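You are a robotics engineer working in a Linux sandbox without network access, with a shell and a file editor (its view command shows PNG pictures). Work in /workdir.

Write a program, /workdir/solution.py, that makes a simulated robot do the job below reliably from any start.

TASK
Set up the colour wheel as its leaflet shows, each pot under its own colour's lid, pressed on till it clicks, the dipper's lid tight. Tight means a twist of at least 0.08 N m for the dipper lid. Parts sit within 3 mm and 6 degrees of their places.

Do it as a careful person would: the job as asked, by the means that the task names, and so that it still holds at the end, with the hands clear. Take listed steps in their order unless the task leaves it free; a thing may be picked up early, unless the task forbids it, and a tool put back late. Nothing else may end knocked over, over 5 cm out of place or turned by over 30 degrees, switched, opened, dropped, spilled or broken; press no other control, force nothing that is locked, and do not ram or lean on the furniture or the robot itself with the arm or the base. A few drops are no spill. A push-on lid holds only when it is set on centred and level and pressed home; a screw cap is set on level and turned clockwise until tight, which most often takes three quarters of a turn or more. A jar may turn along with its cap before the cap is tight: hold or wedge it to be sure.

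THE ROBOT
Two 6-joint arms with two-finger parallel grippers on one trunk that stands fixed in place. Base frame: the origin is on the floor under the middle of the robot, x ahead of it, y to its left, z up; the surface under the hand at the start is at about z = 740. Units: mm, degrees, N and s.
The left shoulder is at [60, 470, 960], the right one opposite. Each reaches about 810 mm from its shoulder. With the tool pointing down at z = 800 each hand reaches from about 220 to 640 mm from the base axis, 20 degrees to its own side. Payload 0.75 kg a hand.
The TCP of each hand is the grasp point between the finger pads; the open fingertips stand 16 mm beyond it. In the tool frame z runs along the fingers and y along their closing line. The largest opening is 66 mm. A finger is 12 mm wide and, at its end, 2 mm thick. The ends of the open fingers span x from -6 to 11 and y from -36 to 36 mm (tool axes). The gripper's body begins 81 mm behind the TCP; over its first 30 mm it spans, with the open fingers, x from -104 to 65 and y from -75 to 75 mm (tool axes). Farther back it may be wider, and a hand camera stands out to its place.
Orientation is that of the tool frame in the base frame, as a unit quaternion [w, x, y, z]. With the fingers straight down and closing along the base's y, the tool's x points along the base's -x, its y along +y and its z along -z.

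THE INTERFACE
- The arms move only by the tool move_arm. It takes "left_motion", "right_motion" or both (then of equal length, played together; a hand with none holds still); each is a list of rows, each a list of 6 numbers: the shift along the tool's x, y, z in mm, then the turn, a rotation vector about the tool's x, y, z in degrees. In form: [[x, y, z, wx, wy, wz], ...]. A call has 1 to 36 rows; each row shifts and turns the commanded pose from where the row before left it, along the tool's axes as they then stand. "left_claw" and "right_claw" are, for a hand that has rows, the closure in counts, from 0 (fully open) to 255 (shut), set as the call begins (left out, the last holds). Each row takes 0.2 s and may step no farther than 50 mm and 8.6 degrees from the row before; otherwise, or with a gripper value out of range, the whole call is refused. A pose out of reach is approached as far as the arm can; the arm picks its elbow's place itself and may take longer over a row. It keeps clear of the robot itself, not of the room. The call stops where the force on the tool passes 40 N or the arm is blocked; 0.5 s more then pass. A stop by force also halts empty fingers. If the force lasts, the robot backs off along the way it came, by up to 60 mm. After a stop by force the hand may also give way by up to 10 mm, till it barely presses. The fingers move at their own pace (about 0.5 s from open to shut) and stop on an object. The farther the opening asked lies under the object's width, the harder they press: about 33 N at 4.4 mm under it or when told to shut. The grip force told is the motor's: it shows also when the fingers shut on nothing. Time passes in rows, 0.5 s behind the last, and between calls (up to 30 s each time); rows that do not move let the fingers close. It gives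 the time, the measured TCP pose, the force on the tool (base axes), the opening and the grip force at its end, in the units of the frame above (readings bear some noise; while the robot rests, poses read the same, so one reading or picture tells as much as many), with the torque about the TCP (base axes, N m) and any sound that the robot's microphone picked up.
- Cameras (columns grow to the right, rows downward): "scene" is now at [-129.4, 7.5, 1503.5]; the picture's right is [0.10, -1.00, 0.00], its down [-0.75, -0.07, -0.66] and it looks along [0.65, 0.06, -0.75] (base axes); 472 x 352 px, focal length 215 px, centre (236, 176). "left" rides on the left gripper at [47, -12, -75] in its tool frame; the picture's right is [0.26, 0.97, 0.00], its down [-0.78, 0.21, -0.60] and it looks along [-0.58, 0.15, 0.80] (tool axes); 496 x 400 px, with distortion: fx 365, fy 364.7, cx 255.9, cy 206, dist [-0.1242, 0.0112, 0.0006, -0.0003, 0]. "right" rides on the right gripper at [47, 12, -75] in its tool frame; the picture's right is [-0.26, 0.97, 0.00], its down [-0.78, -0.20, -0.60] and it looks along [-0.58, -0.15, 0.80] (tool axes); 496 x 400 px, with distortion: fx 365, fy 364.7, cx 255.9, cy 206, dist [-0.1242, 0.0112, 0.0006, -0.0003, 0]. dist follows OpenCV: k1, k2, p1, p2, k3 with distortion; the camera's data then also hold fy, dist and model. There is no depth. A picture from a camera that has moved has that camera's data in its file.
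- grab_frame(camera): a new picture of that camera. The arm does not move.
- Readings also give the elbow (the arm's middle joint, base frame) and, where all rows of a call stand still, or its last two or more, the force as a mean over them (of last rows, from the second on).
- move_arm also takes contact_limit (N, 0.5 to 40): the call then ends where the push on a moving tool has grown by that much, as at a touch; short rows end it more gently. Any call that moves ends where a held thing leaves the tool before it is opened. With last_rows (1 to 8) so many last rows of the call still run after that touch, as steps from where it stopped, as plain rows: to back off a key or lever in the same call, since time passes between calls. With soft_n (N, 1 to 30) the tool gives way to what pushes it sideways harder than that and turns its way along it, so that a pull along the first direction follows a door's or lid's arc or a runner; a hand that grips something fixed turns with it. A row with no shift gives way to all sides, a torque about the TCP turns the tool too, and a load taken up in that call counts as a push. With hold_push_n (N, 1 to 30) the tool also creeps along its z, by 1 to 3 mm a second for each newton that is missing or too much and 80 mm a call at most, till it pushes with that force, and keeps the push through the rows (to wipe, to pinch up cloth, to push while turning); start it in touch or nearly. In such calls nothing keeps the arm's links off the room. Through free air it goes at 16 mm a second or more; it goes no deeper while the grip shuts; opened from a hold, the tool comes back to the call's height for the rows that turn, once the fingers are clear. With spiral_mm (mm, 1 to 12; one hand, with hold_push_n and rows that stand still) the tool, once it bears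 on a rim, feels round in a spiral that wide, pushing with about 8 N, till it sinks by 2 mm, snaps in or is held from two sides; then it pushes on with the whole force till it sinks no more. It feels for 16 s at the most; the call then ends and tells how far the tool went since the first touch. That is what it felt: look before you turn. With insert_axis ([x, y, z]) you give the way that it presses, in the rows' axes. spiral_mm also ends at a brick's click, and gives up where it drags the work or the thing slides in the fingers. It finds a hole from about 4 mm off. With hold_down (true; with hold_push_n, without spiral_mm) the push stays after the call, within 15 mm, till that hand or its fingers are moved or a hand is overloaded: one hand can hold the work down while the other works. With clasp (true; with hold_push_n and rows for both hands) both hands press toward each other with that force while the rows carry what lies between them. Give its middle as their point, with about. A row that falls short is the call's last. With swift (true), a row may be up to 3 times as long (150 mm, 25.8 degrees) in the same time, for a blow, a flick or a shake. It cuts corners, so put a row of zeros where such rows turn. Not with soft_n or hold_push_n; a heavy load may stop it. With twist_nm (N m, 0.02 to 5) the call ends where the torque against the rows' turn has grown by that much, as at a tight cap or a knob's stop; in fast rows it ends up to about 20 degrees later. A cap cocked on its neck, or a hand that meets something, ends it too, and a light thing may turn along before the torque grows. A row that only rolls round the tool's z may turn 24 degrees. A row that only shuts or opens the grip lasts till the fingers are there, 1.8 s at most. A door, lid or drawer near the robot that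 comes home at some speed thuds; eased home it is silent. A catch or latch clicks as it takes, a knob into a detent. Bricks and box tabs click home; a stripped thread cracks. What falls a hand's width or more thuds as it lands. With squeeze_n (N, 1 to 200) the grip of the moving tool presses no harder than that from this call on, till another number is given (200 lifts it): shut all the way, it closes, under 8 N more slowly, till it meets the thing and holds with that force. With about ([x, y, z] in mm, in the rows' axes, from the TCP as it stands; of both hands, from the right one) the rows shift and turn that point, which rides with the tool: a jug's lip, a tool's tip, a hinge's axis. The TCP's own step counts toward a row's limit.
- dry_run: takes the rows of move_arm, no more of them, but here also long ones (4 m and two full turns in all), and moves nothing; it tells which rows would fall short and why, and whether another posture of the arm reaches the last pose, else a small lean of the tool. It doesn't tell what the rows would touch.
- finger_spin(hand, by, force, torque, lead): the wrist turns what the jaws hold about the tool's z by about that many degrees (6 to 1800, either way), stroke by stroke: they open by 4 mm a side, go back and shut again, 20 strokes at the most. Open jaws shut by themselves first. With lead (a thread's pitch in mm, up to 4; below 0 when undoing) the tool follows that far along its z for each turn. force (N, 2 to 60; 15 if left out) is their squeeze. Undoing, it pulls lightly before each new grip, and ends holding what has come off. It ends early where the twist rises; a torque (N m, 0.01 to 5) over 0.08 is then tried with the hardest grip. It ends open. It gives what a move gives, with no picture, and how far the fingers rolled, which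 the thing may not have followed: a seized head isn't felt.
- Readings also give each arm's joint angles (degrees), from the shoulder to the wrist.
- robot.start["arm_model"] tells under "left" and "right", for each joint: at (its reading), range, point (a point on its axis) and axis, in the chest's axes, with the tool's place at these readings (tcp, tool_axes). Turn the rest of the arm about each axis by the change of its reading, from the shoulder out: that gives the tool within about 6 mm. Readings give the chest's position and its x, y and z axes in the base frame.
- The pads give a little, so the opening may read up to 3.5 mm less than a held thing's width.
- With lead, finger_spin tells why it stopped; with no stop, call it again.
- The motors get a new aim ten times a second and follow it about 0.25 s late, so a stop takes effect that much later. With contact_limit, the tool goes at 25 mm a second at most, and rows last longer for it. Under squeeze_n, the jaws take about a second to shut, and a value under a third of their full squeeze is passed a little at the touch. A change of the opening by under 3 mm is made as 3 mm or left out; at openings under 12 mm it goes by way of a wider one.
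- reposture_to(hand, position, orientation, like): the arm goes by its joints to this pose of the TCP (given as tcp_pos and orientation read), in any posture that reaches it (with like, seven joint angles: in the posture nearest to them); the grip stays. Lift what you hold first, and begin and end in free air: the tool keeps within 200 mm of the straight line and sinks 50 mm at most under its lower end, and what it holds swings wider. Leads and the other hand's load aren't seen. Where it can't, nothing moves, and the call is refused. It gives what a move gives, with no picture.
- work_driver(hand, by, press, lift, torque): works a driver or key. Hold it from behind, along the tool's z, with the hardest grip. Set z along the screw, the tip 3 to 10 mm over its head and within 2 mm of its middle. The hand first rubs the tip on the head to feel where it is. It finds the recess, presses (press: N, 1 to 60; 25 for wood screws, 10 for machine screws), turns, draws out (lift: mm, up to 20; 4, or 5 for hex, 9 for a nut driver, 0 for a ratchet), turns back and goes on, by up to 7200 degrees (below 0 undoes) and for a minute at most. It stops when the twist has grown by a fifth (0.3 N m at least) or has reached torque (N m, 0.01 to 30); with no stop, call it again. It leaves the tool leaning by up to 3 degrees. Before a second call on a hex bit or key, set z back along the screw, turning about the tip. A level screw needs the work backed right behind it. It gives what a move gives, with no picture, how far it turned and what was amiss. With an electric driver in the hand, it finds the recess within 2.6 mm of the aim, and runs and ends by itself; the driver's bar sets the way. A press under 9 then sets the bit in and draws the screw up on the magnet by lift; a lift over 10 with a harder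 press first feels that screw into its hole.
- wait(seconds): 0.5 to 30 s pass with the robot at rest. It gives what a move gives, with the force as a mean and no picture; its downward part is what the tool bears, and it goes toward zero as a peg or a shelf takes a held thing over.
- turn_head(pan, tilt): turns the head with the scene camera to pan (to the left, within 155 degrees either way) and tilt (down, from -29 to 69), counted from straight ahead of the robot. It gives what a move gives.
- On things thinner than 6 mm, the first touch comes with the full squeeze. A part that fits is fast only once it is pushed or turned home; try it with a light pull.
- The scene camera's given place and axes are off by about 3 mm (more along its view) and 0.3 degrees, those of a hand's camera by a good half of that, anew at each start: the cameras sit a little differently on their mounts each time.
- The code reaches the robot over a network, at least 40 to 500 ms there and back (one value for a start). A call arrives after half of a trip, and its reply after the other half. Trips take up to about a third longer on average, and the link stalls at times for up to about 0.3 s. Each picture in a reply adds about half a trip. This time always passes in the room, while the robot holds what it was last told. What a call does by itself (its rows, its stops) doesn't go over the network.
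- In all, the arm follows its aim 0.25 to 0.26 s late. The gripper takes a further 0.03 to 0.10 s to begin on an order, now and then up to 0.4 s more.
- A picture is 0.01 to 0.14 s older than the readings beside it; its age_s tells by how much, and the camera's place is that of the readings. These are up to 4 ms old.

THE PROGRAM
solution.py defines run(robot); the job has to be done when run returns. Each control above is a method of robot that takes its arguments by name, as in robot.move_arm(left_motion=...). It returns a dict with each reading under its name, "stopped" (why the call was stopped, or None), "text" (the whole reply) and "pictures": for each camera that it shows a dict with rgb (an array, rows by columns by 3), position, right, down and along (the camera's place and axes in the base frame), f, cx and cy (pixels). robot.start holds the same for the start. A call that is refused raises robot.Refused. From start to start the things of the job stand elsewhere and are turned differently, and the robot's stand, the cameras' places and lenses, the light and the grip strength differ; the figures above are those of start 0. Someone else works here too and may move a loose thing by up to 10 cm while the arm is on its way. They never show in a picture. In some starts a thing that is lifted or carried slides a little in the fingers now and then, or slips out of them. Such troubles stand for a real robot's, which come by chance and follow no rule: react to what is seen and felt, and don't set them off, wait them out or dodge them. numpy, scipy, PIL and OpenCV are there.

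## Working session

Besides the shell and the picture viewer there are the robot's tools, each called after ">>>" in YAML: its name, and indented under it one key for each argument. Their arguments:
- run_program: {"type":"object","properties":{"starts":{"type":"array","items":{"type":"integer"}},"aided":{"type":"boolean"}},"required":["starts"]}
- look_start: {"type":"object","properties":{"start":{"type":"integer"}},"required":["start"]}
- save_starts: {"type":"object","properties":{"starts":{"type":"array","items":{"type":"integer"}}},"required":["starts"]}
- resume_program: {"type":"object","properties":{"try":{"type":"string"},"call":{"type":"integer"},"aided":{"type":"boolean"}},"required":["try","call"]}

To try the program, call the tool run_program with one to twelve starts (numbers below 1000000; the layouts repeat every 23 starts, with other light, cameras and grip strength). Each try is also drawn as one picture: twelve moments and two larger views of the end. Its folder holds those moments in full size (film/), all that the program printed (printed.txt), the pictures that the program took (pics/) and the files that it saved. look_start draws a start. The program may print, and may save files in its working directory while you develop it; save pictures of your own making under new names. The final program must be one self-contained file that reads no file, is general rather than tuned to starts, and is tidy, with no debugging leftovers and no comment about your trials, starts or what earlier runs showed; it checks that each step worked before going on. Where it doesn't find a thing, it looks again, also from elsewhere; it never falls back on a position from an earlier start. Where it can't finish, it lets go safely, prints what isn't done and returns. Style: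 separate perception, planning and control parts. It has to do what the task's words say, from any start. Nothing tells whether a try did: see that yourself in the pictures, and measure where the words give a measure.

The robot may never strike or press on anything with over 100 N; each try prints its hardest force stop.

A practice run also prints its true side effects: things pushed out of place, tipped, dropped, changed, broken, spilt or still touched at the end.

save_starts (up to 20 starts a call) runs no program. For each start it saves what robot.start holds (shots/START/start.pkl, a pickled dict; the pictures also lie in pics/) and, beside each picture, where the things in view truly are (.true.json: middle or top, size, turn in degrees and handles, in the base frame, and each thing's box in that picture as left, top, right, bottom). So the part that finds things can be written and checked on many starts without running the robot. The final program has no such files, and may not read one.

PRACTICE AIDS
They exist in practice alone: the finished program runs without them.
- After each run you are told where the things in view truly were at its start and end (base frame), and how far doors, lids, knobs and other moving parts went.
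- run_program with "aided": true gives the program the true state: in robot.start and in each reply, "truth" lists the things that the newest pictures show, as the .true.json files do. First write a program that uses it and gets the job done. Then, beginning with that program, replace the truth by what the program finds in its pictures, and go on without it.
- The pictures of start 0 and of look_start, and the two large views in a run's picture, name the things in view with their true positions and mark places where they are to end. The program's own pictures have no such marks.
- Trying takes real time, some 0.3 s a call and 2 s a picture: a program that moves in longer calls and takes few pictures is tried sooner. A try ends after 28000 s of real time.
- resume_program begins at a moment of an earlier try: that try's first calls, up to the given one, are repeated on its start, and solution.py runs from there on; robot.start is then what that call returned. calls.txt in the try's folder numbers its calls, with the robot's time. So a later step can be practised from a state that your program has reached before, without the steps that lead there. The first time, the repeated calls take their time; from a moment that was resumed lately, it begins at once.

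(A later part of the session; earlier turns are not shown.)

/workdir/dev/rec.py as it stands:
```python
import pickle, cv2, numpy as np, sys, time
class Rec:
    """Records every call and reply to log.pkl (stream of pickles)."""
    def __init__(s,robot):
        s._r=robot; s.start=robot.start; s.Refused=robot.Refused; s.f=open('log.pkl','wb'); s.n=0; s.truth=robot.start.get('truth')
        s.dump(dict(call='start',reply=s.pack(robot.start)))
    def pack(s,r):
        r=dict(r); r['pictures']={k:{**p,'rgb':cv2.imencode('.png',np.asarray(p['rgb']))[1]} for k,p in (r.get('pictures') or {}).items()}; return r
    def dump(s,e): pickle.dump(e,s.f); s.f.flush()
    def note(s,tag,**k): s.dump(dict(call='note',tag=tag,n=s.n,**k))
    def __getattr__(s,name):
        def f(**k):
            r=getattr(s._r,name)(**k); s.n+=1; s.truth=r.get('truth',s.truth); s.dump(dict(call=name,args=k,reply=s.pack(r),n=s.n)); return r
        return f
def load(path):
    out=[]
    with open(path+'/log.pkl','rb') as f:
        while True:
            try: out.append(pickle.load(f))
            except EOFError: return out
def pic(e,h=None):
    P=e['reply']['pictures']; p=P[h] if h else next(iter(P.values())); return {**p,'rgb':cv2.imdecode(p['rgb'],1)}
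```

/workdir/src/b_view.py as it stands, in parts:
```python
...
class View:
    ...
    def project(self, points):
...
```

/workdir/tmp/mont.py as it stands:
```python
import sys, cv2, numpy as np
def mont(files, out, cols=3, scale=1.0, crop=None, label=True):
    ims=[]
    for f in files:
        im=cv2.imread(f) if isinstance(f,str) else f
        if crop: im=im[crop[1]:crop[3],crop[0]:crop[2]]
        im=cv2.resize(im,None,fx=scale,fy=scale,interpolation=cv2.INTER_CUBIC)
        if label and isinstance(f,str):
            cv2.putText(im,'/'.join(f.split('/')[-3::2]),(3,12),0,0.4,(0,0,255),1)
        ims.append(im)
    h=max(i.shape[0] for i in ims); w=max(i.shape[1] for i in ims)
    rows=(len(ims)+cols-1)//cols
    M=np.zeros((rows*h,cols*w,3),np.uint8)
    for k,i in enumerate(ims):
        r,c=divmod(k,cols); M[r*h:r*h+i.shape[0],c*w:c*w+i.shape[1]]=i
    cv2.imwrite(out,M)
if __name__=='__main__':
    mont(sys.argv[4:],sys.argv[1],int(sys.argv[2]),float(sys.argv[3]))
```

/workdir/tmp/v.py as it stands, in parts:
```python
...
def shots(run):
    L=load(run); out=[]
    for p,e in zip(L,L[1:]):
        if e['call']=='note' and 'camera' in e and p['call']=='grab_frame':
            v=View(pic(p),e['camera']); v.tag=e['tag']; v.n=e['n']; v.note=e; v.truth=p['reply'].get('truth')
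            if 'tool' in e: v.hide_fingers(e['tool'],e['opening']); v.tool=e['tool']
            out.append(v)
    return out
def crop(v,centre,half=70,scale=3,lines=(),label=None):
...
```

```bash
cd /workdir && grep -n "install red lid" runs/042_start169/trace.txt | head -2; awk '/install red lid/{f=1} f' runs/042_start169/trace.txt | cut -c1-175 | head -48; grep -c SLIP runs/042_*/trace.txt | tr '\n' ' '
```

```text
667: 982  > install red lid
 982  > install red lid
 982   > carry red lid
 984    < recognise red lid [ 582.6 -261.9  762. ]<0.0@-48 = [ 583.8 -260.2  762. ]<0.0@-61
 984    < locate red lid = None
 984    plan red lid [ 583.8 -260.2  762. ]<0.0@-61 Move(0.0 R lean 8 goal None)
 987    < recognise red lid [ 583.8 -260.2  762. ]<0.0@-61 = [ 582.8 -260.4  762.3]<0.0@-161
 988    < settle R [ 584.1 -259.9  772.7]<172.0@20 [ 3.2  0.  16.5] = [0.5 0.2 1. ]
 989    < pick R red lid [ 1.3  0.5 10.4]<172.0@20 = True
 989    > seat R
 991     SLIP
 991   < carry = None
 991   > carry red lid
 997    < find_pose red lid [ 512.4 -158.4  774. ] = None
1003    < find_pose red lid [ 503.6 -163.4  791.1] = [ 504.4 -162.   792.6]<8.1@-20
1003    < locate red lid = None
1003    plan red lid [ 504.4 -162.   792.6]<8.1@-20 Move(0.0 R lean 8 goal None)
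1005    < recognise red lid [ 504.4 -162.   792.6]<8.1@-20 = [ 504.2 -161.7  791.3]<9.0@-5
1007    < settle R [ 507.  -161.1  801.4]<174.7@113 [ 3.2  0.  16.5] = [ 0.2 -0.2  1.1]
1011    < let_go R lid = None
1011    < pick R red lid [ 0.9  1.1 10.4]<172.0@50 = False
1011   < carry = None
1011   > carry red lid
1017    < find_pose red lid [ 503.4 -161.6  786.4] = [ 506.5 -160.5  787.8]<7.6@57
1025    < find_pose red lid [ 503.6 -163.4  791.1] = [ 504.4 -162.1  792.7]<9.7@-7
1025    < locate red lid = None
1025    plan red lid [ 504.4 -162.1  792.7]<9.7@-7 Move(0.0 R lean 8 goal None)
1027    < recognise red lid [ 504.4 -162.1  792.7]<9.7@-7 = [ 504.5 -161.3  792. ]<10.2@-2
1029    < settle R [ 507.5 -160.6  802. ]<174.1@127 [ 3.2  0.  16.5] = [0.7 0.9 0.6]
1031    !! right stopped in row 2 (right hand): the held thing left the tool; the commanded pose is now the measured one None [ 513.6 -168.6  803.7] [2.3, 1.9, 0.9] [0.0, 0.06
1033    < let_go R lid = None
1033    < pick R red lid [ 1.1  0.9 10.4]<172.0@40 = False
1033   < carry = None
1033   > carry red lid
1039    < find_pose red lid [ 503.6 -161.3  787.1] = [ 506.4 -160.6  788.5]<9.1@50
1047    < find_pose red lid [ 503.6 -163.4  791.1] = [ 506.2 -160.8  789.3]<7.1@44
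1049    < recognise red lid [ 504.5 -161.3  792. ]<10.2@-2 = [ 504.7 -161.9  791.6]<12.0@-3
1049    traces 4
1055    < find_pose red lid [ 517.2 -133.8  785.5] = [ 520.9 -135.4  784.1]<90.8@53
1055    < locate red lid = None
1055    plan red lid [ 520.9 -135.4  785.2]<90.0@53 Move(37.4 R lean 140 goal [ 343.5 -131.3  756.5]<90.0@120)
1058    < recognise red lid [ 520.9 -135.4  785.2]<90.0@53 = None
1058    < pick R red lid [ -9.6  -5.5 -15.7]<40.0@30 = False
1058   < carry = None
1058   > carry red lid
1065    < find_pose red lid [ 517.9 -139.4  785.2] = None
1071    < find_pose red lid [ 503.6 -163.4  791.1] = [ 506.5 -161.1  788.5]<7.8@35
1073    < recognise red lid [ 520.9 -135.4  785.2]<90.0@53 = [ 521.4 -134.7  785.1]<90.0@53
1081    < find_pose red lid [ 518.4 -138.7  785.1] = None
runs/042_start161/trace.txt:0 runs/042_start162/trace.txt:0 runs/042_start163/trace.txt:0 runs/042_start164/trace.txt:0 runs/042_start165/trace.txt:0 runs/042_start166/trace.txt:1 runs/042_start167/trace.txt:0 runs/042_start168/trace.txt:0 runs/042_start169/trace.txt:2 runs/042_start170/trace.txt:0 runs/042_start171/trace.txt:0 runs/042_start172/trace.txt:0 
```

```bash
cd /workdir && sed -n 12,40p tmp/v.py; cat dev/mont.py; cat > tmp/m1.py <<'E'
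from v import *
from PIL import Image
ims=[]
for run,ns,pt in (('042_start169',(993,1003,1017,1047,1055,1065),[512,-150,785]),('042_start166',(505,507,509),[620,30,765])):
    V=shots('runs/'+run)
    for n in ns:
        v=min(V,key=lambda v:abs(v.n-n)); u=v.project(np.array([pt],float))[0]
        im=Image.fromarray(v.rgb.astype('uint8')) if hasattr(v,'rgb') else None
        ims.append(im.crop((int(u[0])-90,int(u[1])-80,int(u[0])+90,int(u[1])+80)).resize((360,320),Image.LANCZOS))
W=Image.new('RGB',(1080,960))
for i,im in enumerate(ims): W.paste(im,(360*(i%3),320*(i//3)))
W.save('tmp/m1.png')
E
grep -n "class View" -A22 src/b_view.py; python3 tmp/m1.py
```

```text
            out.append(v)
    return out
def crop(v,centre,half=70,scale=3,lines=(),label=None):
    c=np.round(v.project(np.array(centre,float)[None])[0]).astype(int)
    im=cv2.copyMakeBorder(v.image[...,::-1].astype(np.uint8),500,500,500,500,0)
    c=np.clip(c,-300,700)
    im=im[500+c[1]-half:500+c[1]+half,500+c[0]-half:500+c[0]+half]
    im=cv2.resize(im,None,fx=scale,fy=scale,interpolation=cv2.INTER_CUBIC)
    for pts in lines:
        for p in (v.project(pts)-c+half+0.5)*scale-0.5: cv2.circle(im,tuple(np.round(p*16).astype(int)),10,(0,0,255),-1,cv2.LINE_AA,4)
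    if label: cv2.putText(im,label,(3,14),0,0.5,(0,0,255),1)
    return im
def part_named(name):
    if name=='water dipper': return THE_DIPPER
    if name=='dipper lid': return THE_CAP
    w=name.split()
    if name.endswith('paint pot'): return Part(POT,w[0])
    if name.endswith('pot lid'): return Part(LID,w[0])
def true_pose(e):
    p=part_named(e['name']); t=rad(e['tilt']); ax=np.array([-np.sin(t),0,np.cos(t)])
    c=np.array(e['centre'],float)
    if t<0.05: return frame(turn_z(rad(e['yaw'])),[c[0],c[1],e['foot_top_z'][0]+p.kind.height])
    return stance(c+ax*p.kind.height/2,ax)
def layout(s):
    import json
    T={}
    for c in ('scene','left','right'):
        for e in json.load(open('shots/%d/pics/000_%s.true.json'%(s,c)))['things']: T[e['name']]=e
    w=T['colour wheel disc']
18:class View:
19-    """A picture together with the pose of its camera."""
20-
21-    def __init__(self, picture, pose):
22-        self.image = np.asarray(picture["rgb"], np.float32)
23-        self.focal = np.array([picture["f"], picture.get("fy", picture["f"])], float)
24-        self.centre = np.array([picture["cx"], picture["cy"]], float) - 0.5
25-        self.distortion = np.array(picture.get("dist", np.zeros(5)), float)
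26-        self.pose = pose
27-        self.open = np.ones(self.image.shape[:2], np.float32)
28-
29-    @property
30-    def eye(self):
31-        return self.pose[:3, 3]
32-
33-    def project(self, points):
34-        local = (points - self.eye) @ self.pose[:3, :3]
35-        depth = np.maximum(local[..., 2], 1e-3)
36-        x, y = local[..., 0] / depth, local[..., 1] / depth
37-        k1, k2, p1, p2, k3 = self.distortion
38-        r2 = np.minimum(x * x + y * y, 2.5)
39-        gain = 1 + r2 * (k1 + r2 * (k2 + r2 * k3))
40-        bent = np.stack([x * gain + 2 * p1 * x * y + p2 * (r2 + 2 * x * x),cat: dev/mont.py: No such file or directory
Traceback (most recent call last):
  File "/workdir/tmp/m1.py", line 9, in <module>
    ims.append(im.crop((int(u[0])-90,int(u[1])-80,int(u[0])+90,int(u[1])+80)).resize((360,320),Image.LANCZOS))
               ^^^^^^^
AttributeError: 'NoneType' object has no attribute 'crop'
```

```bash
cd /workdir && cat tmp/mont.py; cat > tmp/m1.py <<'E'
from v import *
ims=[]
for run,ns,pt in (('042_start169',(993,1001,1017,1047,1053,1065),[512,-150,785]),('042_start166',(505,507,509),[620,30,765])):
    V=shots('runs/'+run)
    for n in ns:
        v=min(V,key=lambda v:abs(v.n-n)); ims.append(crop(v,pt,85,2,label=run[-3:]+' %d'%v.n))
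cv2.imwrite('tmp/m1.png',np.vstack([np.hstack(ims[i:i+3]) for i in (0,3,6)]))
E
python3 tmp/m1.py
```

```text
import sys, cv2, numpy as np
def mont(files, out, cols=3, scale=1.0, crop=None, label=True):
    ims=[]
    for f in files:
        im=cv2.imread(f) if isinstance(f,str) else f
        if crop: im=im[crop[1]:crop[3],crop[0]:crop[2]]
        im=cv2.resize(im,None,fx=scale,fy=scale,interpolation=cv2.INTER_CUBIC)
        if label and isinstance(f,str):
            cv2.putText(im,'/'.join(f.split('/')[-3::2]),(3,12),0,0.4,(0,0,255),1)
        ims.append(im)
    h=max(i.shape[0] for i in ims); w=max(i.shape[1] for i in ims)
    rows=(len(ims)+cols-1)//cols
    M=np.zeros((rows*h,cols*w,3),np.uint8)
    for k,i in enumerate(ims):
        r,c=divmod(k,cols); M[r*h:r*h+i.shape[0],c*w:c*w+i.shape[1]]=i
    cv2.imwrite(out,M)
if __name__=='__main__':
    mont(sys.argv[4:],sys.argv[1],int(sys.argv[2]),float(sys.argv[3]))
```

View /workdir/tmp/m1.png

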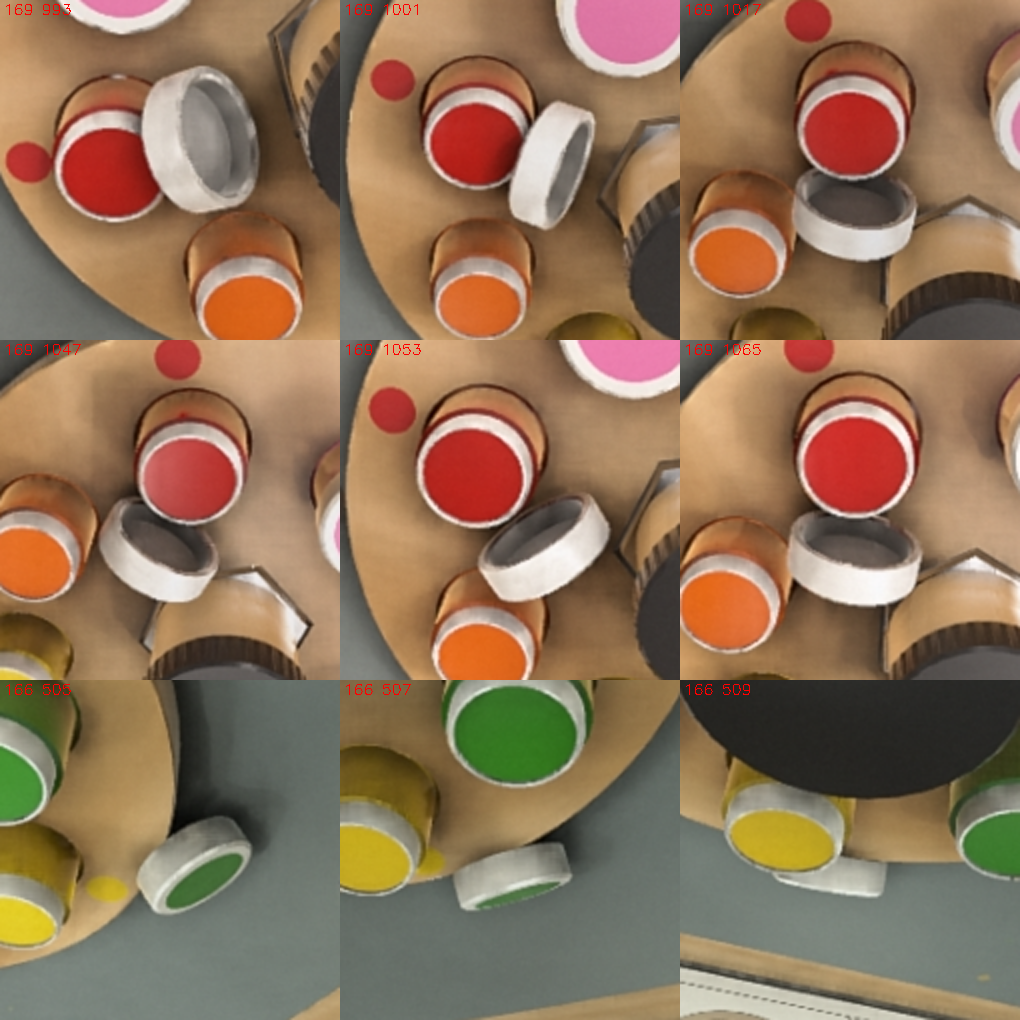

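```bash
cd /workdir && cat src/c_tumbled.py
```

```text
# ======================================================================================
# Perception: a part that may rest in any way
# ======================================================================================

AXES = np.vstack([UP, -UP, *(np.sin(tilt) * ring(1.0, round(24 * np.sin(tilt)))[0] + np.cos(tilt) * UP
                             for tilt in rad(np.arange(15, 166, 15)))])


def edge_support(view, edges, outline, pose, shifts):
    """How well a view's edges run along a posed outline, summed over it, for each of some shifts in pixels."""
    pixels, ahead = (view.project(apply(pose, outline.points + step * outline.along)) for step in (0.0, 0.1))
    across = (unit(ahead - pixels) @ [1, -1j]) ** 2
    weights = np.c_[across.real, across.imag].ravel().astype(np.float32)
    return view.sample(np.float32(pixels) + np.float32(shifts)[:, None], edges).reshape(len(shifts), -1) @ weights


def likely_poses(views, kind, middles, axes, offsets):
    """For each of some middles and axes of a part, the pose at one of the offsets that the edges in the
    views support best; the likeliest first."""
    fields = [cv2.GaussianBlur(np.dstack([field.real, field.imag]).astype(np.float32), (0, 0), 1.5)
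              for field in (edge_field(view.image, view.open) for view in views)]
    found = []
    for middle in middles:
        shifts = [view.project(middle + offsets) - view.project(middle) for view in views]
        for axis in axes:
            pose = stance(middle + kind.height / 2 * axis, axis)
            outlines = [OUTLINES[kind](view, pose) for view in views]
            support = sum(edge_support(view, edges, outline, pose, shift)
                          for view, edges, outline, shift in zip(views, fields, outlines, shifts))
            found.append((np.max(support) / (sum(len(outline.points) for outline in outlines) + 20),
                          shifted(pose, offsets[np.argmax(support)])))
    return [pose for _, pose in sorted(found, key=lambda one: -one[0])]


def skin(kind):
    """Patches on a pot or on either kind of lid: their points, their normals and whether they are coloured or white."""
    def top(radius, coloured):
        return ring(radius, 12)[0], UP, coloured

    def bottom(radius, coloured):
        return ring(radius, 12, -min(kind.height, PAINT_DEPTH))[0], -UP, coloured

    return {LID: (top(4, True), top(9, True), top(14.5, False), (*ring(LID.radius, 24, -5.0), False),
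                  bottom(4, False), bottom(9, False), bottom(15, False)),
            POT: (top(4, True), top(8, True), (*ring(NECK_RADIUS, 36, -3.0), False),
                  (*ring(PAINT_RADIUS, 24, -10.0), True), (*ring(PAINT_RADIUS, 24, -19.0), True),
                  bottom(7, True), bottom(12.5, True)),
            CAP: (top(8, True), top(20, True), (*ring(CAP.radius, 12, -6.0), True),
                  bottom(8, True), bottom(20, True))}[kind]


def like_part(part, hsv, strictness=0.0):
    """Which pixels have a part's own colour, judged with a strictness from 0 to 1."""
    hue, saturation, value = np.moveaxis(hsv, -1, 0)
    if part is THE_CAP:
        return value < 120 - 60 * strictness
    return (saturation > 0.15 + 0.5 * strictness) & (colour_index(hue) == COLOURS.index(part.colour))


def like_white(hsv, strictness=0.0):
    return (hsv[..., 1] < 0.3) & (hsv[..., 2] > 80 + 160 * strictness)


def colour_share(views, part, pose):
    """The share of a part's surface that shows its colour, or white, where it should."""
    if part is THE_DIPPER:
        return 1.0
    right = []
    for view in views:
        eye = apply(inverse(pose), view.eye)
        for points, normals, coloured in skin(part.kind):
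            shown = points[(unit(eye - points) * normals).sum(1) > 0.5]
            for hsv in map(hsv_of, colours_at(view, pose, shown) if len(shown) else ()):
                right.append(like_part(part, hsv) if coloured else like_white(hsv))
    return np.sum(right) / (len(right) + 1)


def hollowness(view, pose):
    """How much darker than the rest the darkest part is of the dipper lid's end that faces a camera."""
    end = -CAP.height * (facing(view, pose)[1] < 0)
    shades = colours_at(view, pose, np.vstack([ring(radius, 24, end)[0] for radius in (6.0, 11.0, 15.0, 18.0)]))
    return np.ptp(np.log(np.percentile(shades.mean(1), (8, 60)) + 5)) if len(shades) > 10 else 0.0


def right_way_round(views, pose):
    """The pose of the dipper's lid, whose outline is the same either way up, with its hollow end below its top."""
    rises = [facing(view, pose)[1] for view in views]
    votes = sum(rise * np.sign(0.3 - hollowness(view, pose)) for view, rise in zip(views, rises))
    return pose if votes > 0 else pose @ upside_down(CAP)


def find_pose(views, part, middle):
    """The pose of a part whose middle is within about 20 mm of a point and which may be turned any way;
    None if the views agree on none."""
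    def merit(fit):
        return fit.matched * fit.share * colour_share(views, part, fit.pose) ** 2

    def fits_near(centre, axes, reach, pitch, spans):
        level = square_grid(reach, pitch).reshape(-1, 3)
        offsets = np.vstack([level + rise * UP for rise in np.arange(-reach, reach + 1, pitch)])
        axes = [axis for axis in axes if kind is not DIPPER or axis[2] > -0.3]
        fits = [fit_outline(views, guess, OUTLINES[kind], spans, doubt_of(4, 4, 10, 10), slack=1.2)
                for rank, guess in enumerate(likely_poses(views, kind, [centre], axes, offsets))
                if rank < 14 or abs(guess[2, 2]) > 0.99]
        return sorted(fits, key=merit, reverse=True)

    def refined(rough):
        axes = [UP, -UP, rough.pose[:3, 2], *unit(ring(0.2, 8, 1.0)[0]) @ rough.pose[:3, :3].T]
        return max(rough, fits_near(middle_of(kind, rough.pose), axes, 9, 1.0, (4, 3, 2))[0], key=merit)

    kind = part.kind
    fit = max(map(refined, fits_near(middle, AXES, 21, 3.0, (8, 5, 3, 2))[:3]), key=merit)
    least_share = 0.48 if tilt_of(fit.pose) > TIPPED else 0.6
    if fit.matched < 60 or fit.share < least_share or colour_share(views, part, fit.pose) < 0.62:
        return None
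    return right_way_round(views, fit.pose) if kind is CAP else fit.pose


def traces_of(view, table, part):
    """Points at which a view shows something that may be a part, turned any way."""
    if part is THE_DIPPER:
        middles = view.on_level(view.centre, MAT_Z) + square_grid(120, 40.0).reshape(-1, 3)
        middles[:, 2] = table.floor(middles) + HEX_APOTHEM
        offsets = square_grid(20, 2.0).reshape(-1, 3)
        poses = likely_poses([view], DIPPER, middles[table.holds(middles)], ring(1.0, 36)[0], offsets)
        return [middle_of(DIPPER, pose) for pose in poses[:2]]
    hsv = cv2.cvtColor(cv2.GaussianBlur(view.image, (0, 0), 0.7), cv2.COLOR_RGB2HSV)
    areas = np.array([0.6, 6.0]) * part.kind.radius ** 2
    pixels = patches(view, [like_part(part, hsv, strictness) for strictness in np.linspace(1, 0, 5)], areas, WHEEL_Z)
    if part.kind is LID:
        others = [apply(pose, part_shape(other.kind)) for other, pose in table.poses().items() if other != part]
        whites = [like_white(hsv, strictness) for strictness in np.linspace(1, 0, 9)]
        pixels += patches(view.without(others), whites, areas, WHEEL_Z)
    return [point for pixel in pixels if table.holds(point := standing_at(view, table, pixel, part.kind.radius))]
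```

```bash
cd /workdir && cat dev/x_drop.py; for r in runs/033* runs/037* runs/038* runs/041* runs/042*; do awk -v R=$(basename $r) '/> carry/{c=$4" "$5} /< hover/{h=1} /< pick/{h=0} /SLIP/{printf "%s %s %s %s | ", R,$1,c,(h?"descent":"carry"); s=1} s&&/ plan /{sub(/.*plan /,""); print substr($0,1,75); s=0} END{if(s)print ""}' $r/trace.txt; done
```

```text
import random
DROP = [None]
_send = Arm.send
def _dropping_send(self, commands, rest=0, opening=None, **options):
    if self.load and DROP[0] is not None and len(commands) > 3:
        if DROP[0] >= len(commands): DROP[0] -= len(commands)
        else:
            k = DROP[0]; DROP[0] = None
            load, self.load = self.load, None
            if k: _send(self, commands[:k])
            at = self.pose[:3, 3]
            _send(self, commands[k:k + 3], opening=load.kind.opening + 6)
            log('note DROP', str(load), at, *truth_of(load))
            self.load = load
            raise Slipped()
    return _send(self, commands, rest, opening, **options)
Arm.send = _dropping_send
_install = Job.install
def _trying_install(self, part):
    DROP[0] = random.randrange(6, 26) if random.random() < 0.7 else None
    if base_of(part) and base_of(part) not in self.done: return
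    try: _install(self, part)
    except Stuck as e:
        print('stuck', part, e); log('note STUCK', e, *truth_of(part))
        if part is THE_DIPPER: raise
Job.install = _trying_install
033_start31 104 dipper  carry | dipper [561.  236.8 801.6]<0.0@-174 Move(4.1 L lean 16 goal [344.7 -51.  78
033_start32 410 yellow pot descent | yellow pot [355.9 -45.  773.9]<0.0@17 Move(5.6 R lean 27 goal None)
033_start39 97 dipper  carry | dipper [622.9 371.3 801.2]<0.1@45 Move(0.0 L lean 16 goal None)
033_start39 604 purple lid carry | 
033_start57 522 teal pot carry | 
038_start147 110 dipper  carry | dipper [534.7 299.1 801.4]<0.0@43 Move(4.4 L lean 0 goal [354.3   1.9 789.5
041_start155 797 yellow lid carry | yellow lid [ 570.1 -153.7  762. ]<0.0@-140 Move(2.9 R lean 27 goal None)
041_start157 491 green lid descent | green lid [312.6  19.  750. ]<0.0@-166 Move(3.5 L lean 27 goal None)
042_start166 488 green lid descent | green lid [625.3  29.1 762.5]<141.7@-171 Move(inf None lean None goal None)
042_start169 191 dipper lid carry | dipper lid [ 536.4 -119.1  797.2]<58.8@-28 Move(8.7 R lean 40 goal [294.7 1
042_start169 991 red lid carry | red lid [ 504.4 -162.   792.6]<8.1@-20 Move(0.0 R lean 8 goal None)
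```

```bash
cd /workdir && sed -n 41,175p src/b_view.py; grep -n "^def recognise(" -B14 -A42 src/c_parts.py
```

```text
                         y * gain + 2 * p2 * x * y + p1 * (r2 + 2 * y * y)], -1)
        return np.clip(bent * self.focal + self.centre, -1e4, 1e4)

    def rays(self, pixels):
        """Unit directions, in base axes, of the lines of sight through the pixels."""
        pixels = np.asarray(pixels, float)
        matrix = np.diag([*self.focal, 1.0])
        matrix[:2, 2] = self.centre
        flat = cv2.undistortPointsIter(pixels.reshape(-1, 1, 2), matrix, self.distortion,
                                       None, None, (3, 30, 1e-9)).reshape(pixels.shape)
        return unit(np.concatenate([flat, np.ones_like(flat[..., :1])], -1)) @ self.pose[:3, :3].T

    def on_level(self, pixels, z):
        rays = self.rays(pixels)
        return self.eye + rays * (z - self.eye[2]) / np.minimum(rays[..., 2:], -1e-3)

    def sample(self, pixels, layer=None):
        """Values of the picture, or of a layer of its size, at a list or grid of pixels."""
        grid = np.asarray(pixels, np.float32)
        if grid.ndim == 2:
            return self.sample(grid[None], layer)[0]
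        return cv2.remap(self.image if layer is None else layer, grid[..., 0], grid[..., 1],
                         cv2.INTER_LINEAR, borderMode=cv2.BORDER_CONSTANT)

    def shows(self, points):
        return self.sample(self.project(points), self.open) > 0.99

    def without(self, bodies):
        """This view with the convex outlines of some sets of points marked as covered."""
        other = copy.copy(self)
        other.open = self.open.copy()
        for points in bodies:
            if ((points - self.eye) @ self.pose[:3, 2]).min() > 20:
                hull = cv2.convexHull(np.round(self.project(points)).astype(np.int32))
                cv2.fillConvexPoly(other.open, hull, 0.0)
                cv2.polylines(other.open, [hull], True, 0.0, 3)
        return other

    def hide_fingers(self, tool, opening):
        for side in (-1, 1):
            outline = np.vstack([finger_line(FINGER_FRONT, side, opening, np.linspace(2.8, 0, 12)),
                                 finger_line(FINGER_TIP, side, opening, [1.0, 0.0]),
                                 finger_line(FINGER_BACK, side, opening, np.linspace(0, 1.6, 12))])
            pixels = self.project(apply(tool, outline))
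            corner = [pixels[0, 0] + side * 500, pixels[-1, 1] + 500]
            polygon = np.round(np.vstack([pixels, corner])).astype(np.int32)
            cv2.fillPoly(self.open, [polygon], 0.0)
            cv2.polylines(self.open, [polygon], True, 0.0, 5)


def warmth(colours):
    """High on bright wood, low on the grey mat."""
    return 1.5 * np.log(colours[..., 0] + 10) - np.log(colours[..., 2] + 10)


def edge_field(colours, seen):
    """For each point of a picture a complex number, of size 1 on a clear edge, whose angle is twice
    that of the way across the edge, counted from down the picture to its right."""
    colours = cv2.GaussianBlur(np.log(colours + 10), (0, 0), 0.7)
    slope = np.gradient(colours, axis=0) + 1j * np.gradient(colours, axis=1)
    return (slope ** 2).sum(2) / ((np.abs(slope) ** 2).sum(2) + 0.003) * cv2.erode(seen, np.ones((7, 7)))


class Overhead:
    """A view redrawn as from straight above, on a square grid round a centre and on its level."""

    def __init__(self, view, centre, half, pitch):
        self.pitch, self.centre = pitch, centre
        self.grid = self.offsets(half) + centre
        pixels = view.project(self.grid)
        self.colours = view.sample(pixels)
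        self.seen = (view.sample(pixels, view.open) > 0.99).astype(np.float32)

    def offsets(self, half):
        return square_grid(half, self.pitch)

    def mean(self, layer, zone):
        """A layer's mean over a zone round each point, and the share of the zone in view."""
        kernel = (zone / zone.sum()).astype(np.float32)
        total, cover = (cv2.filter2D(a.astype(np.float32), -1, kernel, borderType=cv2.BORDER_CONSTANT)
                        for a in (layer * self.seen, self.seen))
        return total / (cover + 1e-3), cover

    def contrast(self, layer, high, low, least=1.0):
        """How much a layer is higher in one zone than in another; it fades where less than the
        share `least` of them is in view."""
        (first, first_cover), (second, second_cover) = self.mean(layer, high), self.mean(layer, low)
        return (first - second) * np.clip(np.minimum(first_cover, second_cover) / least, 0, 1) ** 4

    def roundness(self, inner, outer):
        """How well edges run along a ring round each point, from -1 to 1."""
        edges = edge_field(self.colours, self.seen)
        offsets = self.offsets(outer) @ [1, 1j, 0]
        zone = (np.abs(offsets) > inner) & (np.abs(offsets) < outer)
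        kernel = zone * np.exp(2j * np.angle(offsets)) / zone.sum()
        return sum(cv2.filter2D(part(edges).astype(np.float32), -1, part(kernel).astype(np.float32),
                                borderType=cv2.BORDER_CONSTANT) for part in (np.real, np.imag))

    def peak(self, layer, reach=np.inf):
        """A layer's highest value within reach of the centre, and its place."""
        layer = np.where(np.abs(self.grid - self.centre).max(2) <= reach, layer, -np.inf)
        index = np.unravel_index(layer.argmax(), layer.shape)
        return layer[index], self.grid[index]


DARKER, BRIGHTER, WHITER, WARMER, ANY = range(5)


class Outline:
    """Edges expected on a body, in its own frame: points, the edges' directions there, the
    way across them, and how the picture changes when going that way."""

    def __init__(self):
        self.points, self.along, self.across = np.zeros((3, 0, 3))
        self.change = np.zeros(0, int)

    def add(self, points, along, across, change):
        self.points = np.vstack([self.points, points])
        self.along = np.vstack([self.along, np.broadcast_to(along, points.shape)])
        self.across = np.vstack([self.across, np.broadcast_to(across, points.shape)])
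        self.change = np.r_[self.change, np.full(len(points), change)]
        return self

    def add_circle(self, centre, radius, count, change, keep=None):
        points, outward = ring(radius, count)
        if keep is not None:
            points, outward = points[keep(outward)], outward[keep(outward)]
        return self.add(points + centre, np.cross(UP, outward), outward, change)


def find_edges(view, pose, outline, span):
    """Looks up to `span` pixels across each point of a posed outline for its edge.
    Gives the edges' pixels, their normals, which were in view and which were found."""
    points = apply(pose, outline.points)
    pixels = view.project(points)
302-
303-def best_fit(view, part, guesses, doubt):
304-    """The pose of a part that is close to the first guess or else to another; None if it isn't."""
305-    fits = []
306-    for guess in guesses:
307-        fits.append(fit_part(view, part.kind, guess, 2.0 if part.kind is DIPPER else 4.0, doubt))
308-        if fits[0].share > 0.8 or fits[-1].share > 0.9:
309-            break
310-    fit = max(fits, key=lambda fit: fit.matched * (1.08 if fit is fits[0] else 1.0))
311-    if angle_between(fit.pose[:3, 2], guesses[0][:3, 2]) > rad(4):
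312-        fit = fit_part(view, part.kind, fit.pose, 1.0, doubt)
313-    return fit.pose if fit.matched >= 18 and fit.share > 0.55 and bears_colour(view, part, fit.pose) else None
314-
315-
316:def recognise(view, part, guess, doubt=None):
317-    """The pose of a part that is expected within about 8 mm of a guess; None if it isn't there."""
318-    if part.kind is DIPPER and tilt_of(guess) < TIPPED:
319-        offsets = square_grid(8, 0.5).reshape(-1, 3)
320-        [likely] = likely_poses([view], DIPPER, [middle_of(DIPPER, guess)], [guess[:3, 2]], offsets)
321-        score, middle = search_rim(view, likely[:3, 3], 1.3)
322-        return fit_part(view, DIPPER, frame(guess[:3, :3], middle), 1.0, doubt).pose if score > 0.25 else None
323-    return best_fit(view, part, [guess, *(shifted(guess, offset) for offset in ring(6.0, 6)[0])], doubt)
324-
325-
326-def recognise_held(view, part, tool, guess):
327-    """The pose of a part between the fingers.  They centre it, but it may have slid along them or
328-    swung about the line between the pads.  None if it isn't seen."""
329-    pinch = apply(tool, TIP - [0.0, 0.0, part.kind.inset + 2])
330-    forward = np.cross(tool[:3, 1], UP)
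331-    guesses = [shifted(guess, ahead * forward - slide * UP) for ahead in (0, 3, -3, 6, -6) for slide in (0, 3, 6, 9)]
332-    guesses += [frame(turn(swing * tool[:3, 1]), pinch) @ shifted(guess, -pinch) for swing in SWINGS]
333-    axes = guess[:3, :3] @ turn_z(heading(guess[:3, :3].T @ tool[:3, 1]))
334-    spreads = np.r_[1.0, 3.0, 3.0, rad([1.0 if part.kind is DIPPER else 2.0, 0.8, 0.01])]
335-    return best_fit(view, part, guesses, np.kron(np.eye(2), axes) * spreads)
336-
337-
338-def orient_dipper(sights):
339-    """The heading of a flat of the dipper's foot, from (view, pose)s of the standing dipper."""
340-    spins = rad(np.arange(0, 60, 0.5))
341-    normals = direction(spins[:, None] + np.arange(6) * np.pi / 3)[:, :, None]
342-    edges = HEX_APOTHEM * normals + np.linspace(-12, 12, 12)[:, None] * np.cross(UP, normals)
343-    scores = np.zeros(len(spins))
344-    for view, pose in sights:
345-        near = normals @ unit((view.eye - pose[:3, 3]) * [1, 1, 0]) > 0.1
346-        for height in HEX_HEIGHTS:
347-            points = pose[:3, 3] + edges + (height - DIPPER.height) * UP
348-            inside, outside = (view.sample(view.project(points + step * normals).reshape(len(spins), -1, 2)).mean(2)
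349-                               for step in (-0.7, 0.7))
350-            drop = np.tanh(5 * np.log((inside + 10) / (outside + 10))).reshape(points.shape[:3])
351-            scores += (drop * near * view.shows(points.reshape(len(spins), -1, 3)).reshape(drop.shape)).sum((1, 2))
352-    return spins[gaussian_filter1d(scores, 3, mode="wrap").argmax()]
```

```bash
cd /workdir && sed -n 175,240p src/b_view.py; sed -n 1,112p src/c_parts.py | grep -v '^$' | sed -n 4,75p; grep -n "^def bears_colour" -A16 src/c_parts.py;  grep -n "^def fit_part" -A10 src/c_parts.py
```

```text
    pixels = view.project(points)
    along = view.project(points + 0.05 * unit(outline.along) @ pose[:3, :3].T) - pixels
    across = view.project(points + 0.05 * outline.across @ pose[:3, :3].T) - pixels
    normals = unit(along[:, ::-1] * [1, -1])
    normals *= np.where((normals * across).sum(1) < 0, -1, 1)[:, None]
    offsets = np.arange(-span - 3, span + 3.1, 0.5)
    probes = pixels[:, None] + offsets[None, :, None] * normals[:, None]
    clear = view.sample(probes, view.open) > 0.99
    slope = 2 * gaussian_filter1d(view.sample(probes), 2, axis=1, order=1)
    inside = view.sample(pixels - 3 * normals)
    lacking = inside.max(1, keepdims=True) - inside + 1.0
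    whitening = (slope * (lacking / lacking.sum(1, keepdims=True))[:, None]).sum(2)
    choices = [-slope.mean(2), slope.mean(2), whitening, slope[..., 0] - slope[..., 2], np.sqrt((slope ** 2).mean(2))]
    strength = np.choose(outline.change[:, None], choices)
    before, middle, after = strength[:, 5:-7], strength[:, 6:-6], strength[:, 7:-5]
    peak = (middle >= before) & (middle > after) & (middle > 2.0) & clear[:, 3:-9] & clear[:, 9:-3]
    enough = np.maximum(8.0, 0.5 * np.where(peak, middle, 0).max(1, keepdims=True))
    score = np.where(peak, np.minimum(middle, enough) * np.exp(-(offsets[6:-6] / span) ** 2), 0)
    best = score.argmax(1)
    a, b, c = (s[np.arange(len(best)), best] for s in (before, middle, after))
    distance = offsets[best + 6] + 0.25 * np.clip((a - c) / np.minimum(a - 2 * b + c, -1e-6), -2, 2)
    in_view = clear[:, len(offsets) // 2]
    return pixels + distance[:, None] * normals, normals, in_view, in_view & (score.max(1) > 0)


class Fit:
    """A fitted pose, with how many outline points were in view and how many lay on edges."""

    def __init__(self, pose, in_view, matched):
        self.pose, self.in_view, self.matched = pose, in_view, matched

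    @property
    def share(self):
        return self.matched / max(self.in_view, 1)


def fit_outline(views, pose, outline, spans, doubt, prior=None, slack=0.8):
    """Fits a body's pose to the edges in one or more views, searching ever closer.
    `doubt` is the spread of the prior pose: shifts and turns along the base axes, or a matrix
    with one such step in each column.
    `outline` may be a function of the view and the pose, for edges that depend on them.
    An edge within `slack` pixels of its place counts as a match."""
    prior = pose if prior is None else prior
    stiffness = np.diag(1 / np.square(doubt)) if np.ndim(doubt) == 1 else np.linalg.inv(doubt @ doubt.T)
    in_view, errors = 0, np.zeros(0)
    for span in spans:
        sightings, in_view = [], 0
        for view in views:
            shape = outline(view, pose) if callable(outline) else outline
            pixels, normals, visible, found = find_edges(view, pose, shape, span)
            sightings.append((view, shape.points[found], pixels[found], normals[found]))
            in_view += visible.sum()

        def misfit(trial):
            return np.concatenate([((view.project(apply(trial, points)) - pixels) * normals).sum(1)
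                                   for view, points, pixels, normals in sightings])

        scale = max(0.75 * slack, span / 3)
        for _ in range(3):
            errors = misfit(pose)
            slopes = np.stack([(misfit(nudged(pose, step)) - errors) / step.sum()
                               for step in np.diag([0.01] * 3 + [1e-4] * 3)], 1)
            weights = 1 / (1 + (errors / scale) ** 2) ** 2 / (2 * scale) ** 2
            pull = slopes.T @ (weights * errors) + stiffness @ step_between(prior, pose)
            pose = nudged(pose, -np.linalg.solve(slopes.T @ (slopes * weights[:, None]) + stiffness, pull))
        errors = misfit(pose)
HUES = np.array([53.0, 22.0, 1.0, 329.0, 270.0, 229.0, 183.0, 104.0])
SWINGS = rad([5, -5, 10, -10, 16, -16, 23, -23, 31, -31])
Sighting = namedtuple("Sighting", "part eye pose quality")
def facing(view, pose):
    """The camera as seen from a part: its direction across the part's axis, and the sine of its
    height above the part's top."""
    toward = unit(apply(inverse(pose), view.eye))
    return unit(toward * [1, 1, 0]), toward[2]
def silhouette(view, pose, radius, top, bottom, change):
    """The edges of a cylinder about a part's axis that stand against what lies behind it."""
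    eye, outline = apply(inverse(pose), view.eye), Outline()
    points, outward = ring(radius, 60)
    for height, way in ((top, 1), (bottom, -1)):
        keep = (outward @ eye > radius) != (way * (eye[2] - height) > 0)
        outline.add(points[keep] + height * UP, np.cross(UP, outward[keep]), outward[keep] + way * UP, change)
    if np.hypot(*eye[:2]) > abs(eye[2]):
        for out in direction(heading(eye) + np.array([1, -1]) * np.arccos(radius / np.hypot(*eye[:2]))):
            outline.add(radius * out + np.arange(bottom + 2, top - 1, 2.0)[:, None] * UP, UP, out, change)
    return outline
def pot_outline(view, pose):
    """The paint's edge in the top, which blur draws in from afar; for a pot that lies or is seen
    from low down, also the edges round its side."""
    if overturned(pose):
        return silhouette(view, pose, PAINT_RADIUS, -NECK_HEIGHT, -PAINT_DEPTH, ANY)
    near, rise = facing(view, pose)
    outline, lying = Outline(), tilt_of(pose) > rad(45)
    if rise > (0.3 if lying else 0.15):
        outline.add_circle(0.0, POT.face - 0.0025 * max(0.0, np.linalg.norm(pose[:3, 3] - view.eye) - 140), 48, WHITER)
    if lying or rise <= 0.15:
        side = np.cross(UP, near)
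        angles = rad(np.linspace(-60, 60, 16))[:, None]
        arc = near * np.cos(angles) + side * np.sin(angles)
        outline.add(NECK_RADIUS * arc - NECK_HEIGHT * UP, np.cross(UP, arc), UP, WHITER)
        if rise < 0.6:
            outline.add(PAINT_RADIUS * arc - PAINT_DEPTH * UP, np.cross(UP, arc), -UP, WHITER)
            for out in (side, -side):
                outline.add(PAINT_RADIUS * out + near - np.linspace(9, 29, 14)[:, None] * UP, UP, out, WHITER)
    return outline
def lid_outline(view, pose):
    """The edge of the coloured top; for a lid that is tipped far, also those of its white body."""
    _, rise = facing(view, pose)
    standing = tilt_of(pose) < rad(45) and rise > 0.15
    outline = Outline() if standing else silhouette(view, pose, LID.radius, 0.0, -LID.height, ANY)
    if rise < -0.3:
        outline.add_circle(-LID.height * UP, HOLLOW_RADIUS, 48, BRIGHTER)
    return outline.add_circle(0.0, LID.face, 48, WHITER) if rise > 0.15 else outline
def tipped_dipper_outline(view, pose):
    """The rim, the sides of the body and, if it lies, the edges of those flats of the foot that face the camera."""
    near, rise = facing(view, pose)
    outline = Outline().add_circle(0.0, RIM_RADII[1], 40, ANY, lambda outward: (outward @ near > 0) | (rise > 0.1))
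    for out in (np.cross(UP, near), np.cross(near, UP)):
        outline.add(DIPPER.width / 2 * out + 2 * near - np.linspace(9, 32, 8)[:, None] * UP, UP, out, ANY)
    for normal in direction(np.arange(6 if lies(pose) else 0) * np.pi / 3):
        along, foot = np.cross(UP, normal), HEX_APOTHEM * normal - DIPPER.height * UP
        if normal @ unit(apply(inverse(pose), view.eye) - foot) > 0.1:
            for height in HEX_HEIGHTS:
                outline.add(foot + height * UP + np.linspace(-11, 11, 8)[:, None] * along, along, UP, ANY)
            for end in HEX_APOTHEM * np.tan(np.pi / 6) * np.array([along, -along]):
                outline.add(foot + end + np.linspace(4, 13, 4)[:, None] * UP, UP, end, ANY)
    return outline
def dipper_outline(view, pose):
    """The edges of the rim and, from close by, of the shoulder under it."""
    if tilt_of(pose) > rad(27):
        return tipped_dipper_outline(view, pose)
    near, _ = facing(view, pose)
    distance = np.linalg.norm(pose[:3, 3] - view.eye)
    outline = Outline().add_circle(0.0, RIM_RADII[0], 60, ANY)
    outline.add_circle(0.0, RIM_RADII[1], 60, ANY, lambda outward: (outward @ near < 0.0) | (distance < 110))
    if distance < 160:
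        outline.add_circle(-SHOULDER_DEPTH * UP, DIPPER.width / 2, 60, ANY, lambda outward: outward @ near > 0.3)
    return outline
def cap_outline(view, pose):
294:def bears_colour(view, part, pose):
295-    """Whether a part's own colour shows where it would in that pose, as it is or in the light on its rim."""
296-    if not part.colour or (part.kind is LID and facing(view, pose)[1] < 0.15):
297-        return True
298-    paint, white = paint_and_white(view, part.kind, pose)
299-    hues = [hsv_of(paint.mean(0) / light)[0] for light in (1.0, white.max(0, initial=1.0))] if len(paint) else []
300-    return any(abs(wrap(hue - HUES[COLOURS.index(part.colour)], 360)) < 35 for hue in hues)
301-
302-
303-def best_fit(view, part, guesses, doubt):
304-    """The pose of a part that is close to the first guess or else to another; None if it isn't."""
305-    fits = []
306-    for guess in guesses:
307-        fits.append(fit_part(view, part.kind, guess, 2.0 if part.kind is DIPPER else 4.0, doubt))
308-        if fits[0].share > 0.8 or fits[-1].share > 0.9:
309-            break
310-    fit = max(fits, key=lambda fit: fit.matched * (1.08 if fit is fits[0] else 1.0))
100:def fit_part(view, kind, guess, reach, doubt=None):
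101-    """Fits a part that is within `reach` mm of a guessed pose; without a doubt, a resting one."""
102-    scale = view.focal[0] / np.linalg.norm(guess[:3, 3] - view.eye)
103-    spans = [round(reach * scale / 1.7 ** k) for k in range(6) if reach * scale / 1.7 ** k > 3] + [3, 2]
104-    slack = scale * (1.0 if kind.height > kind.radius and tilt_of(guess) > rad(45) else 0.35)
105-    doubt = resting_doubt(guess) if doubt is None else doubt
106-    return fit_outline([view], guess, OUTLINES[kind], spans, doubt, slack=max(1.0, slack))
107-
108-
109-def resting_doubt(pose):
110-    """How far from a guess a part may be that lies, leans or stands."""
```

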